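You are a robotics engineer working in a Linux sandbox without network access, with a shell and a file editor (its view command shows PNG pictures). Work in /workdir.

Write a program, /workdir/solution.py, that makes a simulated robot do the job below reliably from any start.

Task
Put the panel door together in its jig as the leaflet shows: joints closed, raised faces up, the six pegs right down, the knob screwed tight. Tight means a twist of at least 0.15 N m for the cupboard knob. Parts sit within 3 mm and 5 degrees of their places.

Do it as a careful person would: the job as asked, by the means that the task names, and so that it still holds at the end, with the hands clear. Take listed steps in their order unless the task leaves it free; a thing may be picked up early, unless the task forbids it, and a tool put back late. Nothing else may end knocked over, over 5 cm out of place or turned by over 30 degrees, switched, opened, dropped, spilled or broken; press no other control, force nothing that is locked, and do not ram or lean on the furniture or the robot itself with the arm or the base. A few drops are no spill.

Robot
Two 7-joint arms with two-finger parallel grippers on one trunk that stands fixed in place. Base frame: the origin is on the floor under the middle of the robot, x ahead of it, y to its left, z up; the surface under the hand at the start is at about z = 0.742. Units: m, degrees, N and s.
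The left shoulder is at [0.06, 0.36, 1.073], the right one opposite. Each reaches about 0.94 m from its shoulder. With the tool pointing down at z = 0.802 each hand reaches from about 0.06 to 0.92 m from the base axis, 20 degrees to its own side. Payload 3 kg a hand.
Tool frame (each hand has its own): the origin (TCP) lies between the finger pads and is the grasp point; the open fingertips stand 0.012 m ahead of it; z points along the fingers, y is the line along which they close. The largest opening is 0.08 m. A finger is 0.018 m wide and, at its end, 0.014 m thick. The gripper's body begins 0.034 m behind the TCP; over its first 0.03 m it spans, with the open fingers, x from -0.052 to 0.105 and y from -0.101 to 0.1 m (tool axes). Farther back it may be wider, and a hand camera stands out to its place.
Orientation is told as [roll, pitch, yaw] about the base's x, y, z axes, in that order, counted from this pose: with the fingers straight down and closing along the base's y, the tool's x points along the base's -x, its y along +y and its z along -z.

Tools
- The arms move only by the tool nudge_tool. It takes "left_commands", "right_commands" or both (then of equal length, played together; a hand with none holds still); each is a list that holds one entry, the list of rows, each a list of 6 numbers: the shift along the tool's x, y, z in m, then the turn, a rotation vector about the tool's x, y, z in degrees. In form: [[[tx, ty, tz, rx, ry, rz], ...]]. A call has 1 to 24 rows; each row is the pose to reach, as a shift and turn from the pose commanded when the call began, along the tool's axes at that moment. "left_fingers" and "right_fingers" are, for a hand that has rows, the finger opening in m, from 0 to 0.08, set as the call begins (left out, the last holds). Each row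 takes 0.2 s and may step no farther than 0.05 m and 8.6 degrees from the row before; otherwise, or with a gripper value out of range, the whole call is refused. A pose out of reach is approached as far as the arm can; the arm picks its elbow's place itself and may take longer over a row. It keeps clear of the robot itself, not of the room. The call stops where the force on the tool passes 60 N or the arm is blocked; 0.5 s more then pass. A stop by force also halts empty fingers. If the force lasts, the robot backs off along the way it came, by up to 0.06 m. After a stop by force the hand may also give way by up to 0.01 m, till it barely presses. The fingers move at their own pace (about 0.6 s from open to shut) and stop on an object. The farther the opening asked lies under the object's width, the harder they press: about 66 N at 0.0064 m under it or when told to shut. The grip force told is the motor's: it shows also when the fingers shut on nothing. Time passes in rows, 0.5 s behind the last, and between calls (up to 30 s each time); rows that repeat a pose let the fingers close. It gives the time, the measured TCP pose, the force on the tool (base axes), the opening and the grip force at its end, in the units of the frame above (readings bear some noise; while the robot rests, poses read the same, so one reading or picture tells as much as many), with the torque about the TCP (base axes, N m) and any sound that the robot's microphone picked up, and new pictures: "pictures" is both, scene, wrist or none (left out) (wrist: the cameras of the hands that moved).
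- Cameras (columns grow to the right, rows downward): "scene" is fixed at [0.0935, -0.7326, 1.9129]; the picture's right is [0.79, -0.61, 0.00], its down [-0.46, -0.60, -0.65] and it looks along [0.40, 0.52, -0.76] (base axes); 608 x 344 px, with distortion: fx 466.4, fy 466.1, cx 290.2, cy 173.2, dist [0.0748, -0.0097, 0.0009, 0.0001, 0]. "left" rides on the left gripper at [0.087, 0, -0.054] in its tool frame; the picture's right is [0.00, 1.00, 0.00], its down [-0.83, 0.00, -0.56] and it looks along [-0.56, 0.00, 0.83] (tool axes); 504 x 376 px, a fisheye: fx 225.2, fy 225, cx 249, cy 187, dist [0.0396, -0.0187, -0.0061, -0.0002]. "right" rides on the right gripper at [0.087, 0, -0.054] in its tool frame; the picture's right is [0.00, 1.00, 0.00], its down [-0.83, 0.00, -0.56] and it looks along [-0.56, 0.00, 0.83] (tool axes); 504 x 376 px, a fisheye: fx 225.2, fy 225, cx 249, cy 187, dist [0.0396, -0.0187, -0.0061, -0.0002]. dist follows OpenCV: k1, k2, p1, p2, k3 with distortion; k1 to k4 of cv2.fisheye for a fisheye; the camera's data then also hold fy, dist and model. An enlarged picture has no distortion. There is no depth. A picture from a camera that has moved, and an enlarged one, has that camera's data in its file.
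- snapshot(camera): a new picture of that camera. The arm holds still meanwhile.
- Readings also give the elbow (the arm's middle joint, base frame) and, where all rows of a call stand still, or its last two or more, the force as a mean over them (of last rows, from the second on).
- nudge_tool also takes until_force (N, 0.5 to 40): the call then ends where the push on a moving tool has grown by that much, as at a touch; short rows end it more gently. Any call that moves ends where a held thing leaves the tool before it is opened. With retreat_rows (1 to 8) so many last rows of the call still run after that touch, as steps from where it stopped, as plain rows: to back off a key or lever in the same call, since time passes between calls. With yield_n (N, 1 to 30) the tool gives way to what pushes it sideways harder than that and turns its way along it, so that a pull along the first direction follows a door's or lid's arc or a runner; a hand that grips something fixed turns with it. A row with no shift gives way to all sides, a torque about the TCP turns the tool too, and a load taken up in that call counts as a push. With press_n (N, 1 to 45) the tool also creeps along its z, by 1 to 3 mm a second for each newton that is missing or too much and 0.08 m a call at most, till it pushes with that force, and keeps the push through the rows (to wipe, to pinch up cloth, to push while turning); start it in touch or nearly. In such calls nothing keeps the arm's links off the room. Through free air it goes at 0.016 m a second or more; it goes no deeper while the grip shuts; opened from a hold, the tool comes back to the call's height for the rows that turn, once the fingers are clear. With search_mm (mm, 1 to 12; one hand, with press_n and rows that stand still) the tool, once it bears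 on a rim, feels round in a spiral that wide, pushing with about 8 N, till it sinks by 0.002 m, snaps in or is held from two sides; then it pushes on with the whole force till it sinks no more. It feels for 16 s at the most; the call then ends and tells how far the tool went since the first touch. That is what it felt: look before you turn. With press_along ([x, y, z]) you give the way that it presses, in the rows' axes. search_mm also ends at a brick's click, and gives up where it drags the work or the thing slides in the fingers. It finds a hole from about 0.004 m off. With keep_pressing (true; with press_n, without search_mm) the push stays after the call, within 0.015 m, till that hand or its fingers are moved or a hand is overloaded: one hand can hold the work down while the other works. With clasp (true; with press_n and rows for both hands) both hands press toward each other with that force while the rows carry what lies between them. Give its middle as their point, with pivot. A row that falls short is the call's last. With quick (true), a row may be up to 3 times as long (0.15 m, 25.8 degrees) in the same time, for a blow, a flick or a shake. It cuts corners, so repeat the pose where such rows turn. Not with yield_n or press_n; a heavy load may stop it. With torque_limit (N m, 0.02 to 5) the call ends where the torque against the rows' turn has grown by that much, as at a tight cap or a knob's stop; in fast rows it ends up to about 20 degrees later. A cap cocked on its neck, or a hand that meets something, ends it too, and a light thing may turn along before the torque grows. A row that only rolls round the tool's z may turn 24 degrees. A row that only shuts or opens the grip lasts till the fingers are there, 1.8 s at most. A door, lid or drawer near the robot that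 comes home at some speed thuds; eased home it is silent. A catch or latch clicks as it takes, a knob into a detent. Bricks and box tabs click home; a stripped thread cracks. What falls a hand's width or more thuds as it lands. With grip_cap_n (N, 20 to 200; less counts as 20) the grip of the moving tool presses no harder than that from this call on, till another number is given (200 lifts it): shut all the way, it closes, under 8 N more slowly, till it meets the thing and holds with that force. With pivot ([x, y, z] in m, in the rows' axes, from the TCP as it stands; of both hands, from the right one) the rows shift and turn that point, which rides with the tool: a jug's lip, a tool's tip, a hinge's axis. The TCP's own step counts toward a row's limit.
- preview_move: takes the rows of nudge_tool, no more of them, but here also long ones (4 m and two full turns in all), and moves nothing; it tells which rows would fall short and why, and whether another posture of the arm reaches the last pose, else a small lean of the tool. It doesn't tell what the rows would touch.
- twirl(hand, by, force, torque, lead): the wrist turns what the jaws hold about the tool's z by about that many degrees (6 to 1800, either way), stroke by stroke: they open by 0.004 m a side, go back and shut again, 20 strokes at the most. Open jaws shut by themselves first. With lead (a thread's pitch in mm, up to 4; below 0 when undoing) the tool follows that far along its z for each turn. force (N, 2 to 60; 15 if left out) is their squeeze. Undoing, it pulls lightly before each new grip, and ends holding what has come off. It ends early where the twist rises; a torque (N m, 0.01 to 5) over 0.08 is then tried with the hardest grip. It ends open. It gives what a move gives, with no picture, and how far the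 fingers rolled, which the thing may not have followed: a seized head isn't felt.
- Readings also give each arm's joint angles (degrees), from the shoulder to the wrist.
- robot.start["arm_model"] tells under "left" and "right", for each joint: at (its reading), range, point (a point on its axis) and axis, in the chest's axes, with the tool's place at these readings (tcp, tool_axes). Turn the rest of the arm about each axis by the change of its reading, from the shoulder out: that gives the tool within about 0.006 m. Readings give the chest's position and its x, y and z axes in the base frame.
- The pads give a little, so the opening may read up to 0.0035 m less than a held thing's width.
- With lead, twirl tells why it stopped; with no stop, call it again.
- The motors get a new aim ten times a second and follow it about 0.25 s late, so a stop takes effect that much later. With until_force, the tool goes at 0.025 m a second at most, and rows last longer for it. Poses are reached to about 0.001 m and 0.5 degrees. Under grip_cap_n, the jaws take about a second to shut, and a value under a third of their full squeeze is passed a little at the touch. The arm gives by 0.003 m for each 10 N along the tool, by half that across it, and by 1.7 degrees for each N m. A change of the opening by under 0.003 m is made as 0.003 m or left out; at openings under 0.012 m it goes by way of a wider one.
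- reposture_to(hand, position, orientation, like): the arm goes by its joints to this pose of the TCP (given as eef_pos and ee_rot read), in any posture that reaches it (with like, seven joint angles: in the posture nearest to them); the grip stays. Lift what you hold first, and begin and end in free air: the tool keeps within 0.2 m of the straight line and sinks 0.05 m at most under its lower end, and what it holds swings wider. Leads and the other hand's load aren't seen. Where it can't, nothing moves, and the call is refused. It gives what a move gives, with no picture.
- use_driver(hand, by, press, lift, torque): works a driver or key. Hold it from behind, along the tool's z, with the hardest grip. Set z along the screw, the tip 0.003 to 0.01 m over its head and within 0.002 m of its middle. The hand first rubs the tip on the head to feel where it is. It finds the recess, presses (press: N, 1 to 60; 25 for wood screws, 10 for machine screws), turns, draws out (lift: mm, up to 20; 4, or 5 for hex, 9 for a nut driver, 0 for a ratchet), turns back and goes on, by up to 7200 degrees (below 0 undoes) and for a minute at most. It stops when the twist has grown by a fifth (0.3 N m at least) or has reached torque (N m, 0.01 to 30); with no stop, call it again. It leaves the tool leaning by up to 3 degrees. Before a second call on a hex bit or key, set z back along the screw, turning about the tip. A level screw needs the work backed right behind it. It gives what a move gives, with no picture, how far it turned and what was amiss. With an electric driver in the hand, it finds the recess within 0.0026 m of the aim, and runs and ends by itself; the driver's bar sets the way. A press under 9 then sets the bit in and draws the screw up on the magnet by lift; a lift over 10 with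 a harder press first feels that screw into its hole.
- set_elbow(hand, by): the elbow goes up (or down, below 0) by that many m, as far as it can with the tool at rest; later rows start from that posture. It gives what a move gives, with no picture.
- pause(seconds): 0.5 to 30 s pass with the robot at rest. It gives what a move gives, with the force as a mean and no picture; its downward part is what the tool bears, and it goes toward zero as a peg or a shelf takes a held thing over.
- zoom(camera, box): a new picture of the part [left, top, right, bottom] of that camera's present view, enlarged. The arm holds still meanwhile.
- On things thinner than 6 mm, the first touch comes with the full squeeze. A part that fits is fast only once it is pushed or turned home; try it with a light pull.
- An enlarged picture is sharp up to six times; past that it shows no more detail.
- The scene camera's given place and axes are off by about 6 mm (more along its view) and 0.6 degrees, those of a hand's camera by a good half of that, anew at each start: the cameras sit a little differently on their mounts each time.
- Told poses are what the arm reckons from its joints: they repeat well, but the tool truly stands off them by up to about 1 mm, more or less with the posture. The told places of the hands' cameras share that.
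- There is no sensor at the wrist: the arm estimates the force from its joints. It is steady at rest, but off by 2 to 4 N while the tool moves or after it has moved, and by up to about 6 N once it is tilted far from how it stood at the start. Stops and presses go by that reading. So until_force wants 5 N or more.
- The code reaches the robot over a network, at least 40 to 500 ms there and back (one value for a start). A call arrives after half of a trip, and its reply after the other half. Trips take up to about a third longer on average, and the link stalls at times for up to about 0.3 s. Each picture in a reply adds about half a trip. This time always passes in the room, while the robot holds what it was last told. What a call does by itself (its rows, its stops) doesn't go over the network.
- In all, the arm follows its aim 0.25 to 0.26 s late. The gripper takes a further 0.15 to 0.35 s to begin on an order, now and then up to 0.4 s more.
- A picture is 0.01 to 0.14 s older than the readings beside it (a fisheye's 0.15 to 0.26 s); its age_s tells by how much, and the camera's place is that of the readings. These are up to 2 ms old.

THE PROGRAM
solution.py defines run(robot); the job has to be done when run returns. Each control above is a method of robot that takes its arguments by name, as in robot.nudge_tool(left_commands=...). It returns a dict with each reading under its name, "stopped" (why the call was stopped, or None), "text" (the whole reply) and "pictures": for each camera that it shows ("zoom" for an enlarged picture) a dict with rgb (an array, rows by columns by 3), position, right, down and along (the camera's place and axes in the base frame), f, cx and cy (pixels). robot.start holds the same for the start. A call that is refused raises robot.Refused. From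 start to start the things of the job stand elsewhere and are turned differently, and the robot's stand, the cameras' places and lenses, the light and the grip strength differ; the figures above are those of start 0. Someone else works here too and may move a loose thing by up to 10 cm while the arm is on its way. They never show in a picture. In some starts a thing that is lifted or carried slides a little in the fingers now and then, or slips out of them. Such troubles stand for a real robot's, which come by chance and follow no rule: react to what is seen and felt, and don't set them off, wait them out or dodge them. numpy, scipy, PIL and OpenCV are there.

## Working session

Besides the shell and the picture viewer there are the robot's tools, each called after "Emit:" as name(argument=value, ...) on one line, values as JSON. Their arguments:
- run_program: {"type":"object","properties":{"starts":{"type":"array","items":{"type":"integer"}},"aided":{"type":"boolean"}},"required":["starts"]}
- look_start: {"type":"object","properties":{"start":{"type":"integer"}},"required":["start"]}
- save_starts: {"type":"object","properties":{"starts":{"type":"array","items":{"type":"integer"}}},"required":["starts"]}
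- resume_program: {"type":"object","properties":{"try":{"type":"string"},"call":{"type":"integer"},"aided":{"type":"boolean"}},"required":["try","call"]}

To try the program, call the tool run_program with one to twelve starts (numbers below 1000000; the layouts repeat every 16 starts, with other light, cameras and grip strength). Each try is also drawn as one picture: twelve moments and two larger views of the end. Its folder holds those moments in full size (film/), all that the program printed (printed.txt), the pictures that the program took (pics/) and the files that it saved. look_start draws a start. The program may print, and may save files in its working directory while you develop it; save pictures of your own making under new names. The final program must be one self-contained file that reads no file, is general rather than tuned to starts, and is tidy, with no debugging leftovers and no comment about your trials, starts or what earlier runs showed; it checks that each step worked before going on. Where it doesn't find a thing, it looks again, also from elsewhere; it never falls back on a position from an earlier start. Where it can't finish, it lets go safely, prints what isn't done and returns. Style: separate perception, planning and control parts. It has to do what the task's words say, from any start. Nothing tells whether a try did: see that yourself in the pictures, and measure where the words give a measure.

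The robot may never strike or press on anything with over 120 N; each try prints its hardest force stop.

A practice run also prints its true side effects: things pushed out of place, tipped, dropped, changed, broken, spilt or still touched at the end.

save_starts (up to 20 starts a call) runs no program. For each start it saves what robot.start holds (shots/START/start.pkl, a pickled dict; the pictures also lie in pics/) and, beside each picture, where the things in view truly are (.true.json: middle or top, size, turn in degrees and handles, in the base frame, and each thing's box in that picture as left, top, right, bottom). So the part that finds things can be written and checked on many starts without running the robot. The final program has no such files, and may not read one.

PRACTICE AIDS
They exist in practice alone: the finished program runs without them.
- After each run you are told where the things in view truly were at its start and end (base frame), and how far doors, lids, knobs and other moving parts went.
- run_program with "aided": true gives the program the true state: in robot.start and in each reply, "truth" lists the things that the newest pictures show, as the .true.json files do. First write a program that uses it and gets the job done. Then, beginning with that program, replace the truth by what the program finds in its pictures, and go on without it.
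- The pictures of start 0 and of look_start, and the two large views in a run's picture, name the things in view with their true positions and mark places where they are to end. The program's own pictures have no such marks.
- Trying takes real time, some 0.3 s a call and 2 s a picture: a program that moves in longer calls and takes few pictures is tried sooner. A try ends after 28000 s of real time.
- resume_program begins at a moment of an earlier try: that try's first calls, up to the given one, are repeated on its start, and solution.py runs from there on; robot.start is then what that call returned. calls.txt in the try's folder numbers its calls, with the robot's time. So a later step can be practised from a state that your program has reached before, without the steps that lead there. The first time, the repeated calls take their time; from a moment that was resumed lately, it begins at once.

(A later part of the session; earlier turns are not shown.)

```bash
cd /workdir && cat src/g_job.py
```

```text
# ======================================================================================
# The job
# ======================================================================================

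ROUGH_BOARD_LEVEL = 0.754
PEG_STARTED = 8 * MM
TIGHT = 0.24
MOST_ACTIONS = 30
MOST_SETBACKS = 8


class Scout:
    """Moves the cameras about to find the jig and the parts."""

    def __init__(self, hands):
        self.hands = hands
        self.believed = []

    def take_stock(self):
        hands = self.hands
        bench = hands.bench = Bench(self.seek_jig())
        orbits = [view for arm in list(hands.arms) for view in self.calibrate(arm)]
        views = self.survey()
        bench.refit_jig(views, LEVEL)
        bench.loose = find_flat_parts(views, bench.jig, [s for s in bench.missing() if s not in TURNED], bench.scene())
        bench.refine_cameras([arm.camera for arm in hands.arms], views + orbits)
        bench.loose = []
        if bench.refit_jig(views, FLAT) < SURE:
            raise Setback("the hinge stile cannot be made out")
        bench.find_leaflet(views)
        bench.find_missing(views)
        return bench

    def seek_jig(self):
        for x, y in itertools.product((0.75, 0.6, 0.85), (0.1, 0.3, -0.1, -0.3)):
            point = np.array([x, y, ROUGH_BOARD_LEVEL])
            jig = find_jig(self.hands.look_at(point, 0.36, 0.25, 20, self.hands.nearest_first(point)), ROUGH_BOARD_LEVEL)
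            if jig:
                return jig
        raise Unfinished("the jig with the hinge stile is nowhere to be seen")

    def orbit(self, arm, thing):
        return list(plan_orbit(arm.reach, arm.lens, self.hands.room, thing.middle))

    def calibrate(self, arm):
        """Calibrates the arm's camera on a part that lies flat on the board, and gives the views."""
        jig = self.hands.bench.jig
        for y in (280, 100, 380, 200, 0):
            views = self.hands.look_at(jig.at(-150, y * arm.reach.sign)[:3, 3], 0.3, 0.2, arms=[arm])
            parts = [part for part in find_plain_parts(views, jig.level, RAILS + PANELS + MUNTINS)
                     if jig.board.distance(part.cloud).max() < 40 * MM and len(self.orbit(arm, part)) == len(ORBIT)]
            if parts:
                target = max(parts, key=lambda part: part.score + part.shape.radius - 0.5 * arm.short_of(part.pose))
                views = [self.hands.go(arm.reach, pose).look(target.middle, 0.1) for pose in self.orbit(arm, target)]
                if calibrate(arm.camera, target, [enlarged for _, enlarged in views]) > SURE:
                    return sum(views, [])
                arm.camera.correction = np.zeros(6)
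        raise Setback(f"the {arm.side} camera cannot be calibrated")

    def survey(self, shift=0):
        """Views of the whole board and its surroundings."""
        views = []
        for arm in list(self.hands.arms):
            stations = [(-215, 80), (-215, 260), (-215, 440), (-15, 440), (-15, 260), (-15, 80)]
            for x, y in stations:
                point = self.hands.bench.jig.at(x + shift, (y + shift) * arm.reach.sign)[:3, 3]
                views += self.hands.look_at(point, 0.27, 0.15, arms=[arm])
        return views

    def look_round(self, point):
        jig, views = self.hands.bench.jig, []
        point = np.array([*point[:2], jig.level])
        for x, y in ((-60, 70), (50, 50), (50, -50), (-60, -70)):
            station = point + (x * jig.inward + y * jig.leftward) * MM
            views += self.hands.look_at(station, 0.24, 0.14, arms=self.hands.nearest_first(point))
        return views

    def find_again(self, points):
        """Looks for the missing parts round these points, and then all over the board.

        Doubtful finds count only if nothing better turns up, and less so where one was believed before.
        """
        bench, doubtful = self.hands.bench, []
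        searches = [(self.look_round, point) for point in points] + [(self.survey, shift) for shift in (30, -30)]
        for search, where in searches:
            if bench.missing():
                views = search(where)
                bench.check(views)
                doubtful += [thing for thing in bench.find_missing(views) if thing.score < SURE]
                bench.loose = [thing for thing in bench.loose if thing not in doubtful]
        for thing in doubtful:
            thing.score -= 0.1 * sum(np.linalg.norm(thing.middle - spot) < 25 * MM for spot in self.believed)
        for thing in sorted(doubtful, key=lambda thing: -thing.score):
            bench.admit(thing)
        self.believed += [thing.middle for thing in doubtful if thing in bench.loose]

    def find_groove(self, rail):
        for side in (90, -90, 60, -60, 120, -120):
            if not rail.sides_known:
                views = self.hands.look_at(rail.middle, 0.2, 0.09, 45, yaws=[heading(rail.pose[:3, 0]) + side])
                if views:
                    self.confirm(rail, views)
                    self.hands.bench.find_groove(rail, views)
        if not rail.sides_known:
            raise Setback("the groove of an end rail cannot be made out")

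    def confirm(self, thing, views):
        """Makes sure that the thing and all else in the views lie where they are thought to."""
        gone = self.hands.bench.check(views, thing)
        if gone:
            self.find_again([lost.middle for lost in gone])
            raise Setback(f"the {gone[-1].shape.name} was not where it had been")


class Handler:
    """Takes, carries, sets down and pushes single things."""

    def __init__(self, hands, scout):
        self.hands, self.scout, self.bench = hands, scout, hands.bench

    def arrange(self, thing, goal, grasps=None):
        """Plans the thing's transfer to the goal, shifting it or its neighbours first if need be."""
        for _ in range(4):
            task = self.bench, self.hands.reaches, thing
            transfer = plan_transfer(*task, [goal], grasps)
            if transfer:
                return transfer
            relay = not hemmed_in(*task) and plan_relay(*task, goal, grasps)
            if relay:
                self.move(relay)
            else:
                self.make_room(thing)
        raise Setback(f"the {thing.shape.name} cannot be brought to its place", thing)

    def make_room(self, thing):
        task = self.bench, self.hands.reaches, thing
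        if transfer := plan_clearing(*task):
            self.move(transfer)
        elif shove := plan_shove(*task):
            self.push(shove)
        elif drag := plan_drag(*task, self.hands.arm.pose):
            self.drag(drag)
        else:
            raise Setback(f"the {thing.shape.name} cannot be got at", thing)

    def park(self, thing):
        transfer = plan_parking(self.bench, self.hands.reaches, thing)
        if transfer:
            self.move(transfer)
        else:
            self.make_room(thing)

    def move(self, transfer):
        thing = transfer.thing
        self.grip(transfer)
        self.set_down(transfer)
        if thing.tilt > 1 and thing.shape not in TURNED:
            self.bench.loose.remove(thing)
            self.scout.find_again([thing.middle])

    def straddle(self, transfer):
        """Looks at the thing once more and lowers the open fingers round it; gives the tool's pose."""
        thing = transfer.thing
        arm = self.hands.go(transfer.reach, shifted(thing.pose @ transfer.grasp.pose, UP * HOVER), transfer.opening)
        self.scout.confirm(thing, arm.look(thing.middle, thing.shape.radius + 15 * MM))
        tool = thing.pose @ transfer.grasp.pose
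        arm.glide(backed_off(tool, 25 * MM if thing.shape in TURNED else 40 * MM))
        to_the_floor = 3 * MM if thing.shape is PEG and thing.toppled else 0.0
        if arm.feel(shifted(tool, -UP * to_the_floor)) and arm.above(tool) > 3 * MM:
            self.bench.failed_holds.append(tool)
            raise Setback(f"the fingers met something beside the {thing.shape.name}", thing)
        return tool

    def grip(self, transfer):
        thing, tool, arm = transfer.thing, self.straddle(transfer), self.hands.arm
        arm.set_fingers(0.0)
        if not -4.5 * MM < arm.opening - transfer.grasp.width < 2.5 * MM:
            self.bench.failed_holds.append(tool)
            arm.set_fingers(transfer.opening)
            raise Setback(f"the fingers did not close on the {thing.shape.name}", thing)
        self.bench.loose.remove(thing)
        missed_by = apply(inverse(arm.pose), tool[:3, 3]) * [1, 0, 1]
        arm.load = Thing(thing.shape, shifted(inverse(transfer.grasp.pose), missed_by))
        arm.hold = Hold(tool, arm.opening, transfer.opening)

    def bring(self, transfer, height):
        """Carries the load to this height over its goal; gives the tool's pose at the goal."""
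        tool = transfer.goal @ transfer.grasp.pose
        self.hands.arm.step(UP * 25 * MM)
        self.hands.go(transfer.reach, shifted(tool, UP * height))
        return tool

    def look_at_load(self):
        """Measures how a peg or knob hangs in the fingers; gives the views."""
        arm = self.hands.arm
        views = arm.look(arm.held.middle - UP * 10 * MM, arm.load.shape.radius + 25 * MM)
        arm.load.pose = inverse(arm.pose) @ refit_in_hand(arm.held, arm.pose, views, self.bench.scene()).pose
        return views

    def set_down(self, transfer):
        tool, arm = self.bring(transfer, 27 * MM), self.hands.arm
        if transfer.thing.shape in TURNED and transfer.goal[2, 2] > 0.9:
            self.look_at_load()
            tool = transfer.goal @ inverse(arm.load.pose)
            arm.glide(shifted(tool, UP * 20 * MM))
        if arm.feel(shifted(tool, -UP * MM)) and arm.above(tool) > 9 * MM and transfer.thing.shape is PEG:
            arm.search_down(8, 4)
        if arm.above(tool) > 9 * MM:
            raise Setback(f"the {transfer.thing.shape.name} met something as it was set down")
        self.let_go(transfer.thing, transfer.goal)

    def release(self):
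        arm = self.hands.arm
        clearance, arm.load = 30 * MM if arm.hold.width < 10 * MM else 50 * MM, None
        arm.set_fingers(arm.hold.opening)
        arm.glide(backed_off(arm.aim, clearance))

    def let_go(self, thing, pose):
        thing.pose = pose
        self.bench.loose.append(thing)
        self.release()

    def put_back(self):
        """Returns what the hand holds to where it was taken from, where it has to be looked for anew."""
        arm = self.hands.arm
        self.hands.travel(arm, shifted(arm.hold.tool, UP * 35 * MM))
        if arm.feel(arm.hold.tool) and arm.above(arm.hold.tool) > 9 * MM and arm.load.shape is PEG:
            arm.search_down(8, 6)
        self.release()

    def push(self, push, overrun=0.0):
        """Pushes no harder than the loose board bears, in a few goes if the thing is stiff."""
        behind, end = (shifted(push.start, push.direction * distance) for distance in (-RUN_UP, push.length + overrun))
        arm = self.hands.go(push.reach, shifted(behind, UP * 45 * MM), push.opening)
        arm.glide(shifted(behind, UP * 25 * MM))
        if arm.feel(behind) and arm.above(behind) > 3 * MM:
            raise Setback(f"the fingers met something behind the {push.thing.shape.name}", push.thing)
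        for force in (7, 8, 9):
            if not arm.feel(end, force) or arm.short_of(end) < overrun + MM:
                break
        travelled = (arm.pose - push.start)[:3, 3] @ push.direction
        push.thing.pose = shifted(push.thing.pose, push.direction * np.clip(travelled, 0, push.length))
        arm.step(-push.direction * 6 * MM)
        arm.step(UP * 50 * MM)

    def touch(self, press):
        """Lowers the shut fingertips onto a thing; gives the arm."""
        arm = self.hands.go(press.reach, shifted(press.start, UP * 25 * MM))
        arm.set_fingers(0.0)
        if not arm.feel(shifted(press.start, -UP * 7 * MM)):
            raise Setback(f"the fingertips did not meet the {press.thing.shape.name}", press.thing)
        return arm

    def drag(self, press):
        arm = self.touch(press)
        arm.drag(TOUCH, press.shift)
        press.thing.pose = shifted(press.thing.pose, press.shift)
        arm.step(UP * 40 * MM)

    def recover(self, setback):
        """Frees the hand, takes it out of the way, and looks for what is in doubt."""
        arm = self.hands.arm
        spots = [arm.pose[:3, 3]]
        if setback.doubtful in self.bench.loose:
            self.bench.loose.remove(setback.doubtful)
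            spots = [setback.doubtful.middle]
        self.hands.withdraw()
        if arm.load:
            self.put_back()
            spots.append(arm.hold.tool[:3, 3])
        self.scout.find_again(spots)


def gap_allowed(pushes):
    """A gap that shows after several pushes is ever more likely to be an error of measurement."""
    return min(1.3 + 0.3 * pushes, 2.5) * MM


class Fitter:
    """Puts the door together, one place at a time, going by what is known of the bench."""

    def __init__(self, handler):
        self.handler = handler
        self.hands, self.scout, self.bench = handler.hands, handler.scout, handler.bench
        self.pushes = Counter()
        self.squarings = 0
        self.square = False

    @property
    def jig(self):
        return self.bench.jig

    def advance(self):
        """Does the next thing that brings one of the open places nearer to being filled."""
        places = self.bench.open_places()
        pairs = [(place, thing) for place in places for thing in self.bench.loose if thing.shape is place.shape]
        if not pairs:
            raise Setback(f"no {places[0].shape.name} is in sight")
        place, thing = min(pairs, key=lambda pair: self.effort(*pair))
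        if in_the_way := things_in_the_way(self.bench, place, thing):
            self.handler.park(in_the_way[0])
        elif place.shape is PEG:
            (self.press_peg if self.started(thing, place) else self.start_peg)(thing, place)
        elif place.shape is KNOB:
            (self.tighten_knob if self.started(thing, place) else self.start_knob)(thing, place)
        elif thing.toppled:
            self.handler.park(thing)
        elif not thing.sides_known:
            self.scout.find_groove(thing)
        else:
            (self.push_home if self.lined_up(thing, place) else self.line_up)(thing, place)

    def effort(self, place, thing):
        distance = np.linalg.norm(thing.middle - self.jig.at(place.start or place.x, place.y)[:3, 3])
        if thing.shape is PEG:
            return distance + thing.toppled + 2 * PLACES.index(place)
        return distance + len(things_in_the_way(self.bench, place, thing))

    def record(self, thing, place):
        self.bench.loose.remove(thing)
        self.bench.fitted[place] = thing

    # ---------------------------------------------------------------- the flat parts

    def lane(self, place):
        """The y at which a flat part has to be slid in, going by the parts that take it."""
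        if place.shape in RAILS:
            return place.y
        rails = [rail for rail in RAIL_PLACES if place.shape is KNOB_STILE or abs(rail.y - place.y) < 90]
        return place.y + np.mean([self.rail_end(self.bench.fitted[rail]) - rail.y for rail in rails])

    def rail_end(self, rail):
        ends = self.jig.local(apply(rail.pose, np.array([[-70, 0, 0], [70, 0, 0]]) * MM))
        return ends[ends[:, 0].argmin(), 1]

    def offset(self, thing, place):
        """How many millimetres a flat part is from its place along and across its lane, and how it is turned."""
        x, y, _ = self.jig.local(thing.pose[:3, 3])
        yaw = heading(thing.pose[:3, 0]) - heading(self.jig.inward) - place.yaw
        return x - place.x, y - self.lane(place), wrapped(2 * yaw) / 2 if thing.shape.reversible else wrapped(yaw)

    def way_home(self, thing, place):
        return max(-self.offset(thing, place)[0], 0) * MM

    def widest_gap(self, thing, place):
        along, _, yaw = self.offset(thing, place)
        return -along * MM + abs(yaw) * DEG * thing.shape.size[1] / 2

    def lined_up(self, thing, place):
        along, across, yaw = self.offset(thing, place)
        flat = thing.tilt < 1 and thing.pose[2, 3] < self.jig.level + 2 * MM
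        slack = min(1 + 0.4 * self.bench.tries[place], 2.6)
        return flat and along > place.start - place.x - 6 and max(abs(across), abs(yaw)) < slack

    def inspect(self, thing, place):
        views = self.hands.look_at(self.jig.at(-85, 0.7 * place.y)[:3, 3], 0.25, 0.16)
        self.bench.follow_board(views)
        for rail in RAIL_PLACES:
            if rail in self.bench.fitted:
                self.bench.refit(self.bench.fitted[rail], views)
        self.scout.confirm(thing, views)

    def line_up(self, thing, place):
        """Sets the part down at the start of its lane; one that is stuck in the lane is drawn back first."""
        transfer = self.handler.arrange(thing, self.jig.at(place.start, self.lane(place), yaw=place.yaw))
        self.handler.grip(transfer)
        along, across, _ = self.offset(thing, place)
        entered = place.x + along - place.start
        if self.bench.tries[place] and abs(across) < 6 and entered > 3:
            self.hands.arm.feel(shifted(self.hands.arm.aim, -self.jig.inward * entered * MM), 2 * TOUCH)
        self.handler.set_down(transfer)
        self.bench.tries[place] += 1
        self.inspect(thing, place)

    def push(self, thing, direction, length, opening, overrun):
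        push = plan_push(self.bench, self.hands.reaches, thing, direction, length, opening)
        if push is None:
            raise Setback(f"there is no room to push the {thing.shape.name}", thing)
        self.handler.push(push, overrun)

    def push_home(self, thing, place):
        overrun = min(0.5 + self.pushes[place], 2.5) * MM if thing.shape in PANELS + MUNTINS else 2.5 * MM
        self.push(thing, self.jig.inward, self.way_home(thing, place), pusher_opening(thing.shape), overrun)
        self.pushes[place] += 1
        self.inspect(thing, place)
        along, across, yaw = self.offset(thing, place)
        if self.widest_gap(thing, place) > gap_allowed(self.pushes[place]) or max(along, abs(across)) > 8 or abs(yaw) > 2.9:
            raise Setback(f"the {thing.shape.name} did not go home")
        self.record(thing, place)

    # ---------------------------------------------------------------- the pegs and the knob

    def started(self, thing, place):
        return thing.tilt < 9 and np.linalg.norm((thing.pose - self.bench.seat(place))[:2, 3]) < 5 * MM

    def offer(self, thing, place, started, height, grasps=None):
        """Takes the thing and looks at it over its seat; gives its pose in that seat."""
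        transfer = self.handler.arrange(thing, shifted(self.bench.seat(place), UP * started), grasps)
        self.handler.grip(transfer)
        self.bench.tries[place] += 1
        self.handler.bring(transfer, height - started)
        self.bench.refit(self.bench.stile_of(place), self.handler.look_at_load(), self.hands.arm.held)
        return frame(self.bench.seat(place)[:3, 3], transfer.goal[:3, :3])

    def start_peg(self, peg, place):
        """The camera tells the direction of the peg's tip; a touch beside the hole also tells its distance."""
        seated, arm = self.offer(peg, place, PEG_STARTED, 36 * MM), self.hands.arm
        for _ in range(3):
            tool = seated @ inverse(arm.load.pose)
            arm.glide(shifted(tool, UP * 29 * MM))
            arm.feel(shifted(tool, UP * PEG_STARTED))
            touched = arm.above(tool)
            if touched > 28 * MM:
                break
            if touched > 13 * MM:
                arm.search_down(10, 4)
            if arm.above(tool) < max(13 * MM, touched - 8 * MM):
                return self.handler.let_go(peg, shifted(self.bench.seat(place), UP * PEG_STARTED))
            sight = arm.load.pose[:3, 3] - arm.lens
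            lower = np.clip(touched - HINGE_STILE.height, -6 * MM, 6 * MM)
            arm.load.pose = shifted(arm.load.pose, -sight * lower / (arm.pose[2, :3] @ sight))
            arm.step(UP * 9 * MM)
        raise Setback("a peg did not find its hole")

    def press_peg(self, peg, place):
        """Presses the peg right down with the fingertips, which also tells how high it stands."""
        head = apply(self.bench.seat(place), UP * PEG.height)
        press = plan_press(self.bench, self.hands.reaches, peg, head, self.hands.arm.pose)
        if press is None:
            raise Setback("there is no room to press a peg")
        arm = self.handler.touch(press)
        for force in (20, 42):
            if arm.above(press.start) > 0.7 * MM:
                arm.press_down(force)
        proud = arm.above(press.start)
        peg.pose = shifted(self.bench.seat(place), UP * max(proud, 0))
        arm.step(UP * 25 * MM)
        if proud > 2.2 * MM:
            self.handler.park(peg)
            raise Setback("a peg does not go right down")
        self.record(peg, place)

    def start_knob(self, knob, place):
        """Sets the knob on its screw and gives it two turns. One that has caught sinks, or drags the door."""
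        seated, arm = self.offer(knob, place, THREAD_LENGTH, 31 * MM, list(upright_grasps(KNOB, [0]))), self.hands.arm
        tool = seated @ inverse(arm.load.pose)
        arm.glide(shifted(tool, UP * 18 * MM))
        arm.feel(tool)
        if arm.above(tool) > THREAD_LENGTH + 1.7 * MM:
            touched = arm.pose
            arm.search_down(8, 4)
            if arm.above(touched) > -1.7 * MM and arm.short_of(touched) < 5.5 * MM:
                raise Setback("the knob did not find its screw")
            arm.feel(shifted(tool, UP * arm.above(tool)), 2 * TOUCH)
        elif arm.above(tool) < 2.5 * MM:
            raise Setback("the knob came down beside its screw")
        arm.load = None
        self.turn_knob(arm.aim, 2)
        self.handler.let_go(knob, shifted(self.bench.seat(place), UP * (THREAD_LENGTH - 2 * THREAD_PITCH)))
        self.knob_height(knob, place)

    def turn_knob(self, tool, turns):
        """Tells whether the knob came tight within so many turns."""
        for _ in range(turns):
            self.hands.arm.feel(tool)
            if self.hands.arm.screw(THREAD_PITCH, TIGHT):
                return True
        return False

    def knob_height(self, knob, place):
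        views = self.hands.look_at(knob.middle, 0.2, 0.1, 50)
        self.bench.follow_door(views)
        height = self.bench.refit_height(knob, place, views)
        if height is None:
            raise Setback("the knob is not on its screw", knob)
        return height

    def tighten_knob(self, knob, place):
        hold = plan_transfer(self.bench, self.hands.reaches, knob, [knob.pose], list(upright_grasps(KNOB, [0])))
        if hold is None:
            raise Setback("there is no room to turn the knob")
        tool = self.handler.straddle(hold)
        tight = self.turn_knob(shifted(tool, UP * ((self.bench.seat(place) - knob.pose)[2, 3] + MM)), 9)
        self.hands.arm.step(UP * 40 * MM)
        if self.knob_height(knob, place) > 2 * MM or not tight:
            raise Setback("the knob does not come down tight")
        self.record(knob, place)

    # ---------------------------------------------------------------- the whole door

    def measure_door(self):
        """How far the knob stile has come away from its place, and how far it is racked to the left."""
        if not self.bench.follow_door(self.hands.look_at(self.jig.at(-58, 0)[:3, 3], 0.29, 0.2)):
            raise Setback("the door cannot be made out")
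        stile = self.bench.fitted[STILE_PLACE]
        return self.widest_gap(stile, STILE_PLACE), apply(inverse(self.bench.hinge.pose), stile.pose[:3, 3])[1]

    def square_up(self):
        """Pegs and knob loosen and rack the door a little: pushes it square, shut and back against the fence."""
        stile = self.bench.fitted[STILE_PLACE]
        _, rack = self.measure_door()
        if abs(rack) > 0.9 * MM:
            self.push(stile, -np.sign(rack) * self.jig.leftward, abs(rack), 0.0, 0.5 * MM)
        self.push(stile, self.jig.inward, self.way_home(stile, STILE_PLACE), pusher_opening(KNOB_STILE), 3 * MM)
        self.squarings += 1
        gap, rack = self.measure_door()
        self.square = max(gap, abs(rack)) < gap_allowed(self.squarings)
        if not self.square:
            raise Setback("the door does not sit shut and square in its jig")


def persist(action, done, recover):
    """Repeats the action till it is done, recovering from setbacks."""
    setbacks, pending = [], None
    for _ in range(MOST_ACTIONS):
        try:
            if pending:
                recover(pending)
                pending = None
            action()
        except Setback as setback:
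            pending = setback
            setbacks.append(setback)
        if done():
            return
        if len(setbacks) == MOST_SETBACKS:
            break
    raise Unfinished(setbacks[-1] if setbacks else "no headway is being made")


def assemble(hands):
    scout = Scout(hands)
    persist(scout.take_stock, lambda: hands.bench and hands.bench.loose, lambda setback: hands.withdraw())
    handler = Handler(hands, scout)
    fitter = Fitter(handler)
    try:
        for count in range(len(PLACES)):
            persist(fitter.advance, lambda: len(hands.bench.fitted) > count, handler.recover)
        persist(fitter.square_up, lambda: fitter.square, handler.recover)
    finally:
        if hands.arm.load:
            hands.withdraw()
            handler.put_back()


def run(robot):
    hands = Hands(robot)
    try:
        assemble(hands)
        print("The door is together.")
    except (Unfinished, Setback) as reason:
        left = Counter(place.shape.name for place in PLACES if not hands.bench or place not in hands.bench.fitted)
        print(f"Stopped because {reason}. Parts not fitted:", ", ".join(f"{n} x {name}" for name, n in left.items()) or "none")
    try:
        hands.withdraw()
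        hands.rest(hands.arm)
    except Setback as reason:
        print(f"The hands may not be clear: {reason}.")
```

```bash
cd /workdir && cat src/c_find.py; cat dev.py
```

```text
# ======================================================================================
# Perception: finding things without knowing where they lie
# ======================================================================================

GRID = 2 * MM
SURE = 0.62
LIKELY = 0.45


def against_board(view):
    """Redness and brightness of each pixel, as multiples of those of the green board."""
    pixels = cv2.resize(view.rgb, None, fx=0.125, fy=0.125, interpolation=cv2.INTER_AREA).reshape(-1, 3) + 2
    pixels = pixels[pixels[:, 1] > 0.5 * np.median(pixels[:, 1])]
    redness = pixels[:, 0] / pixels[:, 1]
    board = np.median(pixels[redness < 1.08 * np.percentile(redness, 10)], axis=0)
    relative = (view.rgb + 2) / board
    return relative[..., 0] / relative[..., 1], relative[..., 1]


def sampled(image, pixels):
    return cv2.remap(image.astype(np.float32), np.clip(pixels, -9, 9000).astype(np.float32), None, cv2.INTER_LINEAR)


def level_grid(low, high, level, spacing):
    xs, ys = np.meshgrid(np.arange(low[0], high[0], spacing), np.arange(low[1], high[1], spacing))
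    return np.stack([xs, ys, np.full_like(xs, level)], -1)


def peaks(score, floor, most):
    rows, columns = np.nonzero((score > floor) & (score == cv2.dilate(score, np.ones((7, 7)))))
    return sorted(zip(rows, columns), key=lambda cell: -score[cell])[:most]


def best_views(views, point, most=6):
    showing = [view for view in views if view.shows(point[None])[0]]
    return sorted(showing, key=lambda view: np.linalg.norm(view.eye - point) * view.focal[0] ** -0.15)[:most]


def on_edge(shape, side):
    """The pose of a flat part rolled onto a long edge, with its middle over the origin."""
    rotation = turn(shape.along * side * 90 * DEG)
    return frame(UP * (shape.size @ shape.across) / 2 - rotation @ shape.middle, rotation)


def footprint(shape, edgewise):
    """In grid cells: half length and half width of the body, and the same of the tips."""
    extents = np.diff(shape.boxes)[..., 0] / 2 / GRID
    lengths, widths = extents @ shape.along, extents @ (UP if edgewise else shape.across)
    tip = lengths.argmax()
    return np.rint([lengths[0], widths[0], lengths[tip], widths[tip]]).astype(int)


def outline_hints(view, level, shapes, edgewise=False):
    """Where wood-coloured oblongs of these shapes show: (score, shape, point, yaw, view)."""
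    half = 1.05 * (view.eye[2] - level)
    points = level_grid(view.eye - half, view.eye + half, level, GRID)
    pixels = view.project(points)
    shown = view.shows(points.reshape(-1, 3)).reshape(points.shape[:2])
    shown = cv2.erode(shown.astype(np.float32), np.ones((3, 3)))
    wood = sampled(ramp(against_board(view)[0], 1.08, 1.2), pixels)
    image = np.log(view.colours(pixels) + 10)
    shade = image.mean(2, keepdims=True)
    gy, gx = np.gradient(np.dstack([shade, 2 * (image - shade)]), axis=(0, 1))
    xx, yy, xy = (gx * gx).sum(2), (gy * gy).sum(2), (gx * gy).sum(2)
    strength, double_angle = saturated(np.sqrt(xx + yy), 0.05) * shown, np.arctan2(2 * xy, xx - yy)
    size = strength.shape[::-1]
    hints = []
    for yaw in range(0, 180, 3):
        warp = cv2.getRotationMatrix2D((size[0] / 2, size[1] / 2), yaw, 1)
        facing = np.cos(double_angle - np.float32(2 * yaw * DEG))
        edges = cv2.warpAffine(strength * facing * facing * facing, warp, size)
        sides = cv2.dilate(np.maximum(-edges, 0), np.ones((3, 1)))
        ends = cv2.dilate(np.maximum(edges, 0), np.ones((1, 5)))
        filled = cv2.warpAffine(wood, warp, size)
        for shape in shapes:
            length, width, tip, tip_width = footprint(shape, edgewise)
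            side, end = cv2.blur(sides, (2 * length - 1, 1)), cv2.blur(ends, (1, 2 * tip_width - 1))
            four = [np.roll(side, width, 0), np.roll(side, -width, 0), np.roll(end, tip, 1), np.roll(end, -tip, 1)]
            score = (sum(four) / 4 + np.minimum(four[0], four[1]) + np.minimum(four[2], four[3]) / 2) / 2.5
            score *= cv2.blur(filled, (2 * length - 1, 2 * width - 1))
            for row, column in peaks(score, 0.45, 4):
                x, y = cv2.invertAffineTransform(warp) @ [column, row, 1] * GRID
                hints.append((score[row, column], shape, points[0, 0] + [x, y, 0], yaw - heading(shape.along), view))
    return hints


def distinct(hints):
    kept = []
    for hint in sorted(hints, key=lambda hint: -hint[0]):
        _, shape, point, yaw, _ = hint
        if not any(other[1] is shape and np.linalg.norm(other[2] - point) < 9 * MM
                   and abs(wrapped(2 * (other[3] - yaw))) < 25 for other in kept):
            kept.append(hint)
    return kept


def best_fit(shape, poses, views, scene, freedom):
    """Fits the shape from each of the poses, and gives the thing that is borne out best."""
    poses = list(poses)
    views = best_views(views, apply(poses[0], shape.middle))

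    def ranked(starts, reaches):
        things = [Thing(shape, pose) for pose in starts]
        for thing in things:
            fit([thing], views, scene, freedom, reaches)
            thing.score = support(thing, views, scene) or 0.0
        return sorted(things, key=lambda thing: -thing.score)

    rough = ranked(poses, (6 * MM, 3 * MM))[:3]
    if rough[0].score < SURE and shape not in TURNED:
        rough += ranked([rough[0].pose @ frame(shape.along * slide * MM) for slide in (-9, 9)], (5 * MM, 3 * MM))[:1]
    return ranked([thing.pose for thing in rough], (2 * MM, MM))[0]


def flat_poses(hint, level):
    _, shape, point, yaw, _ = hint
    return [frame([*point[:2], level], yawed(yaw + flip)) for flip in ((0, 180) if shape in STILES else (0,))]


def askew_poses(hint, jig):
    """Poses that would look like the hint although the part leans on an edge or on another part."""
    _, _, point, _, view = hint
    sight = (view.eye - point) / (view.eye - point)[2]
    return [shifted(turned_about(pose, point, pose[:3, :2] @ tilt * DEG), sight * rise * MM)
            for pose in flat_poses(hint, jig.level) for rise in (-12, -3, 8, 19)
            for tilt in ((0, 0), (14, 0), (-14, 0), (0, 14), (0, -14))]


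def edgewise_poses(hint, jig):
    """A part that has tipped off the board has its upper face outward."""
    _, shape, point, yaw, view = hint
    sight = (view.eye - point) / (view.eye - point)[2]
    over_hint = jig.level + shape.size @ shape.across - point[2]
    poses = [frame([*(point + sight * (over_hint + rise))[:2], jig.level + rise], yawed(yaw + flip)) @ on_edge(shape, side)
             for flip in (0, 180) for side in (-1, 1) for rise in (TABLE.height, 0, HINGE_STILE.height)]
    return [pose for pose in poses if shape in STILES or pose[:3, 2] @ (point - jig.board.middle) > 0]


def overlaps(thing, others):
    return any((other.distance(thing.cloud) < -2 * MM).mean() > 0.02 or other.distance(thing.middle[None])[0] < 2 * MM
               or thing.distance(other.middle[None])[0] < 0 for other in others)


def find_plain_parts(views, level, shapes):
    """All flat-lying parts of these shapes, where the board's level is known only roughly."""
    hints = distinct(hint for view in views if view.fisheye for hint in outline_hints(view, level + 15 * MM, shapes))
    found = []
    for hint in hints[:30]:
        if all(thing.distance(hint[2][None])[0] > 15 * MM for thing in found):
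            thing = best_fit(hint[1], flat_poses(hint, level), views, [], LEVEL)
            if thing.score > SURE:
                found.append(thing)
    return found


def find_flat_parts(views, jig, wanted, scene):
    """Looks for the wanted shapes (one entry for each piece) among what is not yet known."""
    wanted, found = list(wanted), []

    def hints_at(height, edgewise):
        shapes = [shape for shape in dict.fromkeys(wanted) if not (edgewise and shape in PANELS)]
        return distinct(hint for view in views if view.fisheye and shapes
                        for hint in outline_hints(view, jig.level + height, shapes, edgewise)
                        if jig.open_ground(hint[2]))

    def claim(hints, poses_of, freedom, floor, most):
        fits = []
        for hint in hints:
            known = scene + found + [thing for thing in fits if thing.score > 0.75]
            free = all(other.distance(hint[2][None])[0] > 3 * MM for other in known)
            if free and hint[1] in wanted and len(fits) < most:
                fits.append(best_fit(hint[1], poses_of(hint, jig), views, scene + found, freedom))
        for thing in sorted(fits, key=lambda thing: -thing.score):
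            if thing.score > floor and thing.shape in wanted and not overlaps(thing, scene + found):
                wanted.remove(thing.shape)
                found.append(thing)

    lying = hints_at(15 * MM, False)
    claim(lying, lambda hint, jig: flat_poses(hint, jig.level), FLAT, SURE, 60)
    claim(lying, askew_poses, FREE, SURE, 8)
    claim(hints_at(30 * MM, True), edgewise_poses, FLAT, (SURE + LIKELY) / 2, 10)
    claim(lying, askew_poses, FREE, LIKELY, 12)
    return found


def brown_map(view, level, known):
    """Per pixel: how much it looks like the dark turned parts, and whether that can be told there."""
    redness, brightness = against_board(view)
    window = 1 + 2 * int(30 * MM * view.focal[0] / (view.eye[2] - level))
    red_around, bright_around = (cv2.medianBlur(np.clip(80 * image, 1, 255).astype(np.uint8), window) / 80
                                 for image in (redness, brightness))
    dark = np.where(red_around > 1.15, ramp(brightness / bright_around, 0.85, 0.65), ramp(brightness, 1.4, 1.1))
    brown = (ramp(redness, 1.12, 1.26) * dark).astype(np.float32)
    telling = np.ones(brown.shape, np.float32)
    for thing in known:
        pixels = view.project(thing.cloud)
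        pixels = pixels[view.contains(pixels, -60)]
        if len(pixels):
            cv2.fillConvexPoly(telling, cv2.convexHull(np.rint(pixels).astype(np.int32)), 0)
    telling = cv2.erode(telling, np.ones((3, 3)))
    return np.dstack([brown * telling, telling])


def brownness(points, maps):
    """For a two-dimensional array of points, how brown the views show them on average."""
    total = np.zeros((*points.shape[:2], 2))
    for view, image in maps.items():
        sight = view.eye - points
        weight = view.shows(points.reshape(-1, 3)).reshape(points.shape[:2]) * ramp(unit(sight)[..., 2], 0.4, 0.8)
        total += sampled(image, view.project(points)) * weight[..., None]
    return (total[..., 0] / (total[..., 1] + 0.2)).astype(np.float32)


def on_side(shape):
    """The pose of a turned part lying on its side, with its middle over the origin."""
    rotation = turn([0, (90 if shape is PEG else 72) * DEG, 0])
    return frame(-rotation @ shape.middle - UP * ((shape.cloud - shape.middle) @ rotation[2]).min(), rotation)


def colour_match(thing, maps):
    """How much browner the inside of the thing shows than the air beside it."""
    local = thing.shape.cloud - thing.shape.middle
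    beside = local + unit(local * [1, 1, 0]) * 9 * MM
    inside, outside = brownness(apply(thing.pose, np.array([0.7 * local, beside]) + thing.shape.middle), maps).mean(1)
    return inside - 0.5 * outside


def brown_spots(maps, jig, heights):
    """Small brown places, at these heights over the board, on which the views agree."""
    given = []
    for height in heights:
        points = apply(jig.pose, level_grid((-0.31, -0.6), (0.23, 0.6), height * MM, 3 * MM))
        brown = brownness(points, maps)
        sharp, soft, wide = (cv2.GaussianBlur(brown, (0, 0), spread) for spread in (0.7, 3, 9))
        score = (sharp + 0.3 * soft - 0.8 * wide) * jig.open_ground(points).astype(np.float32)
        for cell in peaks(score, 0.5 if height > 10 else 0.4, 25):
            if all(np.hypot(*(points[cell] - other)[:2]) > 7 * MM for other in given):
                given.append(points[cell])
                yield points[cell]


def surface_under(point, jig, scene):
    """The height of the highest face on which something can lie at this point."""
    column = np.array([*point[:2], jig.level]) + UP * np.arange(-12, 41)[:, None] * MM
    solid = np.any([thing.distance(column) < 0.5 * MM for thing in [jig.board, *scene] if thing.shape not in TURNED], 0)
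    return column[solid, 2].max(initial=column[0, 2])


def turned_fits(shape, spot, surface, jig, maps, views, scene, freedom):
    """The peg or knob as it may stand or lie at this spot, scored by its outline and its colour."""
    near = {view: maps[view] for view in best_views(maps, spot, 4)}
    foot = frame([*spot[:2], jig.ground(spot)]) if shape is PEG else surface
    upright = [shifted(foot, np.array([x, y, 0]) * MM) for x in (-5, 0, 5) for y in (-5, 0, 5)]
    lying = [surface @ frame(rotation=yawed(yaw)) @ frame([slide * MM, 0, 0]) @ on_side(shape)
             for yaw in range(0, 360, 20) for slide in range(-18, 19, 6)]
    for poses, count in ((upright, 1), (lying, 4)):
        matches = [colour_match(Thing(shape, pose), near) for pose in poses]
        if max(matches) > 0.35:
            thing = best_fit(shape, [poses[index] for index in np.argsort(matches)[-count:]], views, scene, freedom)
            thing.score = np.sqrt(thing.score * max(colour_match(thing, near), 0))
            parts = [other for other in scene if other not in jig.fixtures]
            if surface_under(thing.middle, jig, parts) - 6 * MM < thing.cloud[:, 2].min() < surface[2, 3] + 11 * MM:
                yield thing


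def find_turned_parts(views, jig, wanted, scene):
    """Looks for the wanted pegs and the knob, first beside the flat parts and then perched on them.

    The shaded rims of the panels look much like pegs, so they come last and a find counts for less there.
    """
    wanted, found, doubtful = list(wanted), [], []

    def claim(floor):
        for thing in sorted(doubtful, key=lambda thing: -thing.score):
            if thing.score > floor and thing.shape in wanted and not overlaps(thing, found):
                wanted.remove(thing.shape)
                found.append(thing)

    frame_parts = (*STILES, *RAILS, *MUNTINS)
    for perches, doubt in (((), 0.0), (frame_parts, 0.02), ((*frame_parts, *PANELS), 0.21)):
        known = [thing for thing in scene + found if thing.shape in TURNED or len(thing.shape.samples) and thing.shape not in perches]
        maps = {view: brown_map(view, jig.level, known) for view in views if view.fisheye and wanted}
        for spot in brown_spots(maps, jig, (25, 42) if perches else (31, 19, 6, -6)):
            surface = frame([*spot[:2], surface_under(spot, jig, scene if perches else jig.fixtures)])
            if all(thing.distance(spot[None])[0] > 8 * MM for thing in found) and spot[2] < surface[2, 3] + 45 * MM:
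                for shape in dict.fromkeys(wanted):
                    for thing in turned_fits(shape, spot, surface, jig, maps, views, scene, LEVEL if perches else FLAT):
                        thing.score -= doubt
                        doubtful.append(thing)
                claim(SURE)
    claim(LIKELY)
    return found


def unlike_panel(points, field, views, scene):
    """For each point, how surely it is both darker than the panel's field and of another hue."""
    total, weights = np.zeros(len(points)), 0.2
    for view in views:
        if view.shows(field).mean() > 0.6:
            own, usual = (np.log(view.colours(view.project(spots.reshape(3, -1, 3))).reshape(-1, 3) + 4) for spots in (points, field))
            change = own - np.median(usual, 0)
            weight = view.shows(points, scene) * ramp(unit(view.eye - points)[:, 2], 0.7, 0.95)
            total += weight * ramp(np.abs(change[:, 1] - change[:, 0]), 0.04, 0.13) * ramp(-change[:, 0], 0.15, 0.35)
            weights += weight
    return total / weights


def find_peg_on_panels(views, jig, scene):
    """A peg that lies on one of the door's panels or in its shaded rim; or None."""
    stripes = np.array([(-3, y, z) for y in (-2.2, 0, 2.2) for z in range(3, 38, 5)]) * MM
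    upright = [thing for thing in scene if thing.shape in TURNED]
    options = []
    for place in PANEL_PLACES:
        centre, (half_x, half_y) = jig.at(place.x, place.y), place.shape.size[:2] / 2 - 10 * MM
        spots = itertools.product(np.linspace(-half_x, half_x, 19), np.linspace(-half_y, half_y, 23), range(0, 180, 30))
        poses = [centre @ frame([x, y, 15.5 * MM], yawed(yaw)) @ on_side(PEG) for x, y, yaw in spots]
        field = apply(centre, np.array(list(itertools.product((-8, 0, 8), (-15, 0, 15), [20]))) * MM)
        unlike = unlike_panel(np.vstack([apply(pose, stripes) for pose in poses]), field, best_views(views, field[4]), upright)
        options += zip(unlike.reshape(len(poses), 3, -1).min(1).mean(1), poses)
    options.sort(key=lambda option: -option[0])
    if options[0][0] < LIKELY:
        return None
    starts = [turned_about(pose, apply(pose, PEG.middle), UP * yaw) for _, pose in options[:5] for yaw in (0, np.pi)]
    peg = best_fit(PEG, starts, views, scene, 0.2 * LEVEL)
    peg.score += options[0][0] - LIKELY
    return peg




# ---------------------------------------------------------------- development harness (not in the final program)
import pickle as _pk, time as _tm, traceback as _tb, os as _os
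np.set_printoptions(precision=1, suppress=True, linewidth=200)
_SH = {x.name: x for x in (*STILES, *RAILS, *PANELS, *MUNTINS, *TURNED)}
_G = dict(n=0, t=0.0, hands=None, log=None)
def L(*a):
    if _G['log'] is None: _G['log'] = open('log.txt', 'w')
    print(f"[{_G['n']} {_G['t']:.0f}s]", *a, file=_G['log'], flush=True)
class _Stop(BaseException): pass
class _Rob:
    def __init__(s, r): s._r = r; s.start = dict(r.start); s.Refused = r.Refused
    def __getattr__(s, k):
        f = getattr(s._r, k)
        def g(**kw):
            _G['n'] += 1
            try: out = f(**kw)
            except s.Refused as e: L('REFUSED', k, e); raise
            _G['t'] = out.get('time_s', _G['t'])
            if k in ('snapshot', 'zoom'):
                arm = [a for a in _G['hands'].arms if a.side == kw['camera']][0]
                p = dict(list(out['pictures'].values())[0]); p['rgb'] = cv2.imencode('.jpg', np.asarray(p['rgb'])[..., ::-1], [cv2.IMWRITE_JPEG_QUALITY, 97, cv2.IMWRITE_JPEG_SAMPLING_FACTOR, 0x111111])[1]
                with open('views.pkl', 'ab') as fh: _pk.dump((_G['n'], arm.side, p, arm.pose, arm.opening, arm.camera.correction), fh)
            else:
                notes = [l for l in out['text'].split('\n') if l and not l.startswith(('left_', 'right_', 'time_s', 'chest', 'truth', 'left joints allow', 'right joints allow'))]
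                side = kw.get('hand') or ('left' if 'left_commands' in kw else 'right')
                if (out['stopped'] and 'as much as was asked' not in out['text']) or k == 'twirl' or 'press_n' in kw or ('reach' in out['text'] and k != 'set_elbow') or 'sound' in out['text'] or VERBOSE:
                    L('   ', k, side, out['stopped'] if k == 'twirl' else '', {a: b for a, b in kw.items() if 'commands' not in a and a != 'press_along'}, 'F', np.array(out.get(side + '_wrist_force', 0)), ' | '.join(notes)[:420])
            if _G['t'] > MAX_T: raise _Stop()
            return out
        return g
def _where(t):
    j = _G['hands'].bench.jig
    return f"{t.shape.name}@{j.local(t.pose[:3, 3])} yaw {wrapped(heading(t.pose[:3, 0]) - heading(j.inward)):.1f} tilt {t.tilt:.0f} s{t.score:.2f}"
def _fmt(a):
    if isinstance(a, Thing): return _where(a)
    if isinstance(a, Transfer): return _where(a.thing)
    if isinstance(a, Place): return f"->({a.x},{a.y})"
    if isinstance(a, Arm): return a.side
    return ''
def _wrap(cls, name, before=None, after=None):
    f = getattr(cls, name) if cls else globals()[name]
    def g(*a, **k):
        if before: before(*a, **k)
        out = f(*a, **k)
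        if after: after(out, *a, **k)
        return out
    if cls: setattr(cls, name, g)
    else: globals()[name] = g
def _save(fitter):
    b = fitter.bench; d = lambda t: (t.shape.name, t.pose, t.sides_known)
    st = dict(jig=b.jig.pose, hinge=b.hinge.pose, leaflet=(b.leaflet.shape is LEAFLET, b.leaflet.pose), loose=[d(t) for t in b.loose], fitted={PLACES.index(p): d(t) for p, t in b.fitted.items()},
              cams={a.side: (a.camera.correction, a.lens) for a in fitter.hands.arms}, line_ups={PLACES.index(p): n for p, n in b.tries.items()}, order=[a.side for a in fitter.hands.arms], model=fitter.hands.arm.robot.start['arm_model'])
    with open('states.pkl', 'ab') as fh: _pk.dump((_G['n'], st), fh)
    if len(b.fitted) >= STOP_AFTER: raise _Stop()
_wrap(Fitter, 'advance', _save)
for _c, _ns in ((Fitter, 'line_up push_home start_peg press_peg start_knob tighten_knob'), (Handler, 'park move make_room put_back drag')):
    for _n in _ns.split(): _wrap(_c, _n, lambda s, *a, _n=_n, **k: L(_n.upper(), *map(_fmt, a)))
_wrap(Fitter, 'knob_height', after=lambda o, *a: L('   knob height', round(o / MM, 1)))
_wrap(Fitter, 'measure_door', after=lambda o, *a: L('DOOR gap, rack', np.array(o) / MM))
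_wrap(Fitter, 'record', lambda s, t, p: L('DONE', _where(t)))
_wrap(Bench, 'find_leaflet', after=lambda o, s, v: L(_where(s.leaflet)))
_wrap(Scout, 'find_groove', lambda s, *a: L('GROOVE', *map(_fmt, a)))
_wrap(Scout, 'find_again', lambda s, *a: L('FIND AGAIN', [x.name for x in s.hands.bench.missing()]))
_wrap(Hands, '__init__', after=lambda o, s, r: _G.update(hands=s))
_wrap(None, 'calibrate', after=lambda o, c, t, v: L('calibrated', round(o, 2), c.correction[:3] / MM, (c.correction[3:] / DEG).round(2).tolist(), _where(t)))
_wrap(Bench, 'refine_cameras', after=lambda o, s, cs, v: [L('refined', c.correction[:3] / MM, (c.correction[3:] / DEG).round(2).tolist()) for c in cs])
_wrap(Bench, 'refit_jig', after=lambda o, s, v, f: L('jig', round(o, 2), s.jig.pose[:3, 3] / MM, round(heading(s.jig.inward), 2)))
_wrap(Bench, 'find_missing', lambda s, v: _G.update(old=list(s.loose)), lambda o, s, v: [L('   found', _where(t), '' if t.sides_known else 'groove?') for t in s.loose if t not in _G['old']])
_wrap(Handler, 'grip', lambda s, o: L('   plan', (o.reach.side, (o.grasp.pose[:3, 3] / MM).round().tolist(), 'lean', round(angle_between(o.grasp.pose[:3, 2], -UP) * -np.sign(o.grasp.pose[2, 0])), 'open', round(o.opening / MM), 'goal', s.bench.jig.local(o.goal[:3, 3]).round(1).tolist())))
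def _d(a, b, R): return f"{(R.T @ (a[:3, 3] - b[:3, 3])) / MM} {R.T @ turn_vector(a[:3, :3] @ b[:3, :3].T) / DEG}"
_wrap(None, 'refit_in_hand', after=lambda o, t, tool, *a: L('   in hand', t.shape.name, _d(o.pose, t.pose, tool[:3, :3]), round(o.score, 2), 'width', round(_G['hands'].arm.opening / MM, 1)))
_wrap(Bench, 'refit', lambda s, t, *a, **k: _G.update(p=t.pose), lambda o, s, t, *a, **k: (t in s.loose or not o or np.abs(t.pose - _G['p'])[:3, 3].max() > 0.7 * MM) and L('   refit', _where(t), 'moved', _d(t.pose, _G['p'], s.jig.pose[:3, :3])))
_wrap(Arm, 'feel', after=lambda o, s, goal, *a, **k: L('   feel', o, 'left', (_G['hands'].bench.jig.pose[:3, :3].T @ (goal - s.pose)[:3, 3]) / MM, 'F', s.read('wrist_force')))
_wrap(Setback, '__init__', lambda s, m, *a: L('SETBACK', m))
_wrap(Arm, 'use', lambda s, *a, **k: _G.update(j=s.read('joint angles').round().tolist(), q=s.pose), lambda o, s, *a, **k: L('   joints', _G['j'], '->', s.read('joint angles').round().tolist(), _d(s.pose, _G['q'], np.eye(3))))
for _n in ('press_down', 'search_down', 'drag'): _wrap(Arm, _n, lambda s, *a, **k: _G.update(q=s.pose), lambda o, s, *a, **k: L('   went', _d(s.pose, _G['q'], np.eye(3))))
if DROPS:
    import random as _rd
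    _bring = Handler.bring
    def _dropping(s, transfer, height):
        if 'rng' not in _G: _G['rng'] = _rd.Random(round(s.bench.jig.pose[0, 3] * 1e6)); _G['drops'] = 0
        rng = _G['rng']
        if rng.random() < DROPS:
            arm = s.hands.arm; arm.step(UP * 25 * MM)
            route = plan_route(arm.reach, arm.aim, shifted(transfer.goal @ transfer.grasp.pose, UP * height), s.hands.room, arm.opening, arm.load)
            k = rng.randrange(len(route)); L('PRACTICE DROP', arm.load.shape.name, k, len(route), s.bench.jig.local((route[k] @ arm.load.pose)[:3, 3]))
            arm.follow(route[:k + 1])
            arm.nudge(route[k:k + 4], arm.opening + 6 * MM); arm.step(UP * 30 * MM); arm.set_fingers(0.0)
        return _bring(s, transfer, height)
    Handler.bring = _dropping
if SKIP:
    LEAFLET_STEPS[1:4] = []
_persist = persist
def persist(action, done, recover):
    b = _G['hands'].bench
    if not (b and b.loose + list(b.fitted) and (done() or not b.open_places() and action.__name__ != 'square_up')): _persist(action, done, recover)
_run = run
def run(robot):
    r = _Rob(robot); t0 = _tm.time()
    if RESUME:
        st = _pk.loads(RESUME)
        r.start['arm_model'] = st['model']
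        r.start.update(robot.pause(seconds=0.5)); _G['n'] = RESUME_N + 1
        r.start['pictures'] = {h: {'position': np.zeros(3)} for h in ('left', 'right')}
        def stock(s):
            def mk(d):
                t = Thing(_SH[d[0]], d[1]); t.sides_known = d[2]; return t
            b = s.hands.bench = Bench(Jig(st['jig'])); b.hinge.pose = st['hinge']
            if st.get('leaflet', (0,))[0]: b.leaflet = Thing(LEAFLET, st['leaflet'][1])
            b.loose = [mk(d) for d in st['loose']]; b.fitted = {PLACES[i]: mk(d) for i, d in st['fitted'].items()}
            b.tries.update({PLACES[i]: n for i, n in st.get('line_ups', {}).items()})
            for a in s.hands.arms: a.camera.correction, a.lens = st['cams'][a.side]
            s.hands.arms.sort(key=lambda a: st['order'].index(a.side))
            return b
        Scout.take_stock = stock
    try: (EXPERIMENT or _run)(r)
    except _Stop: print('stopped early')
    except Exception: L(_tb.format_exc()); print(_tb.format_exc()[-300:])
    b = _G['hands'].bench
    print('fitted', b and len(b.fitted), 'calls', _G['n'], 'sim', round(_G['t']), 'real', round(_tm.time() - t0))
```

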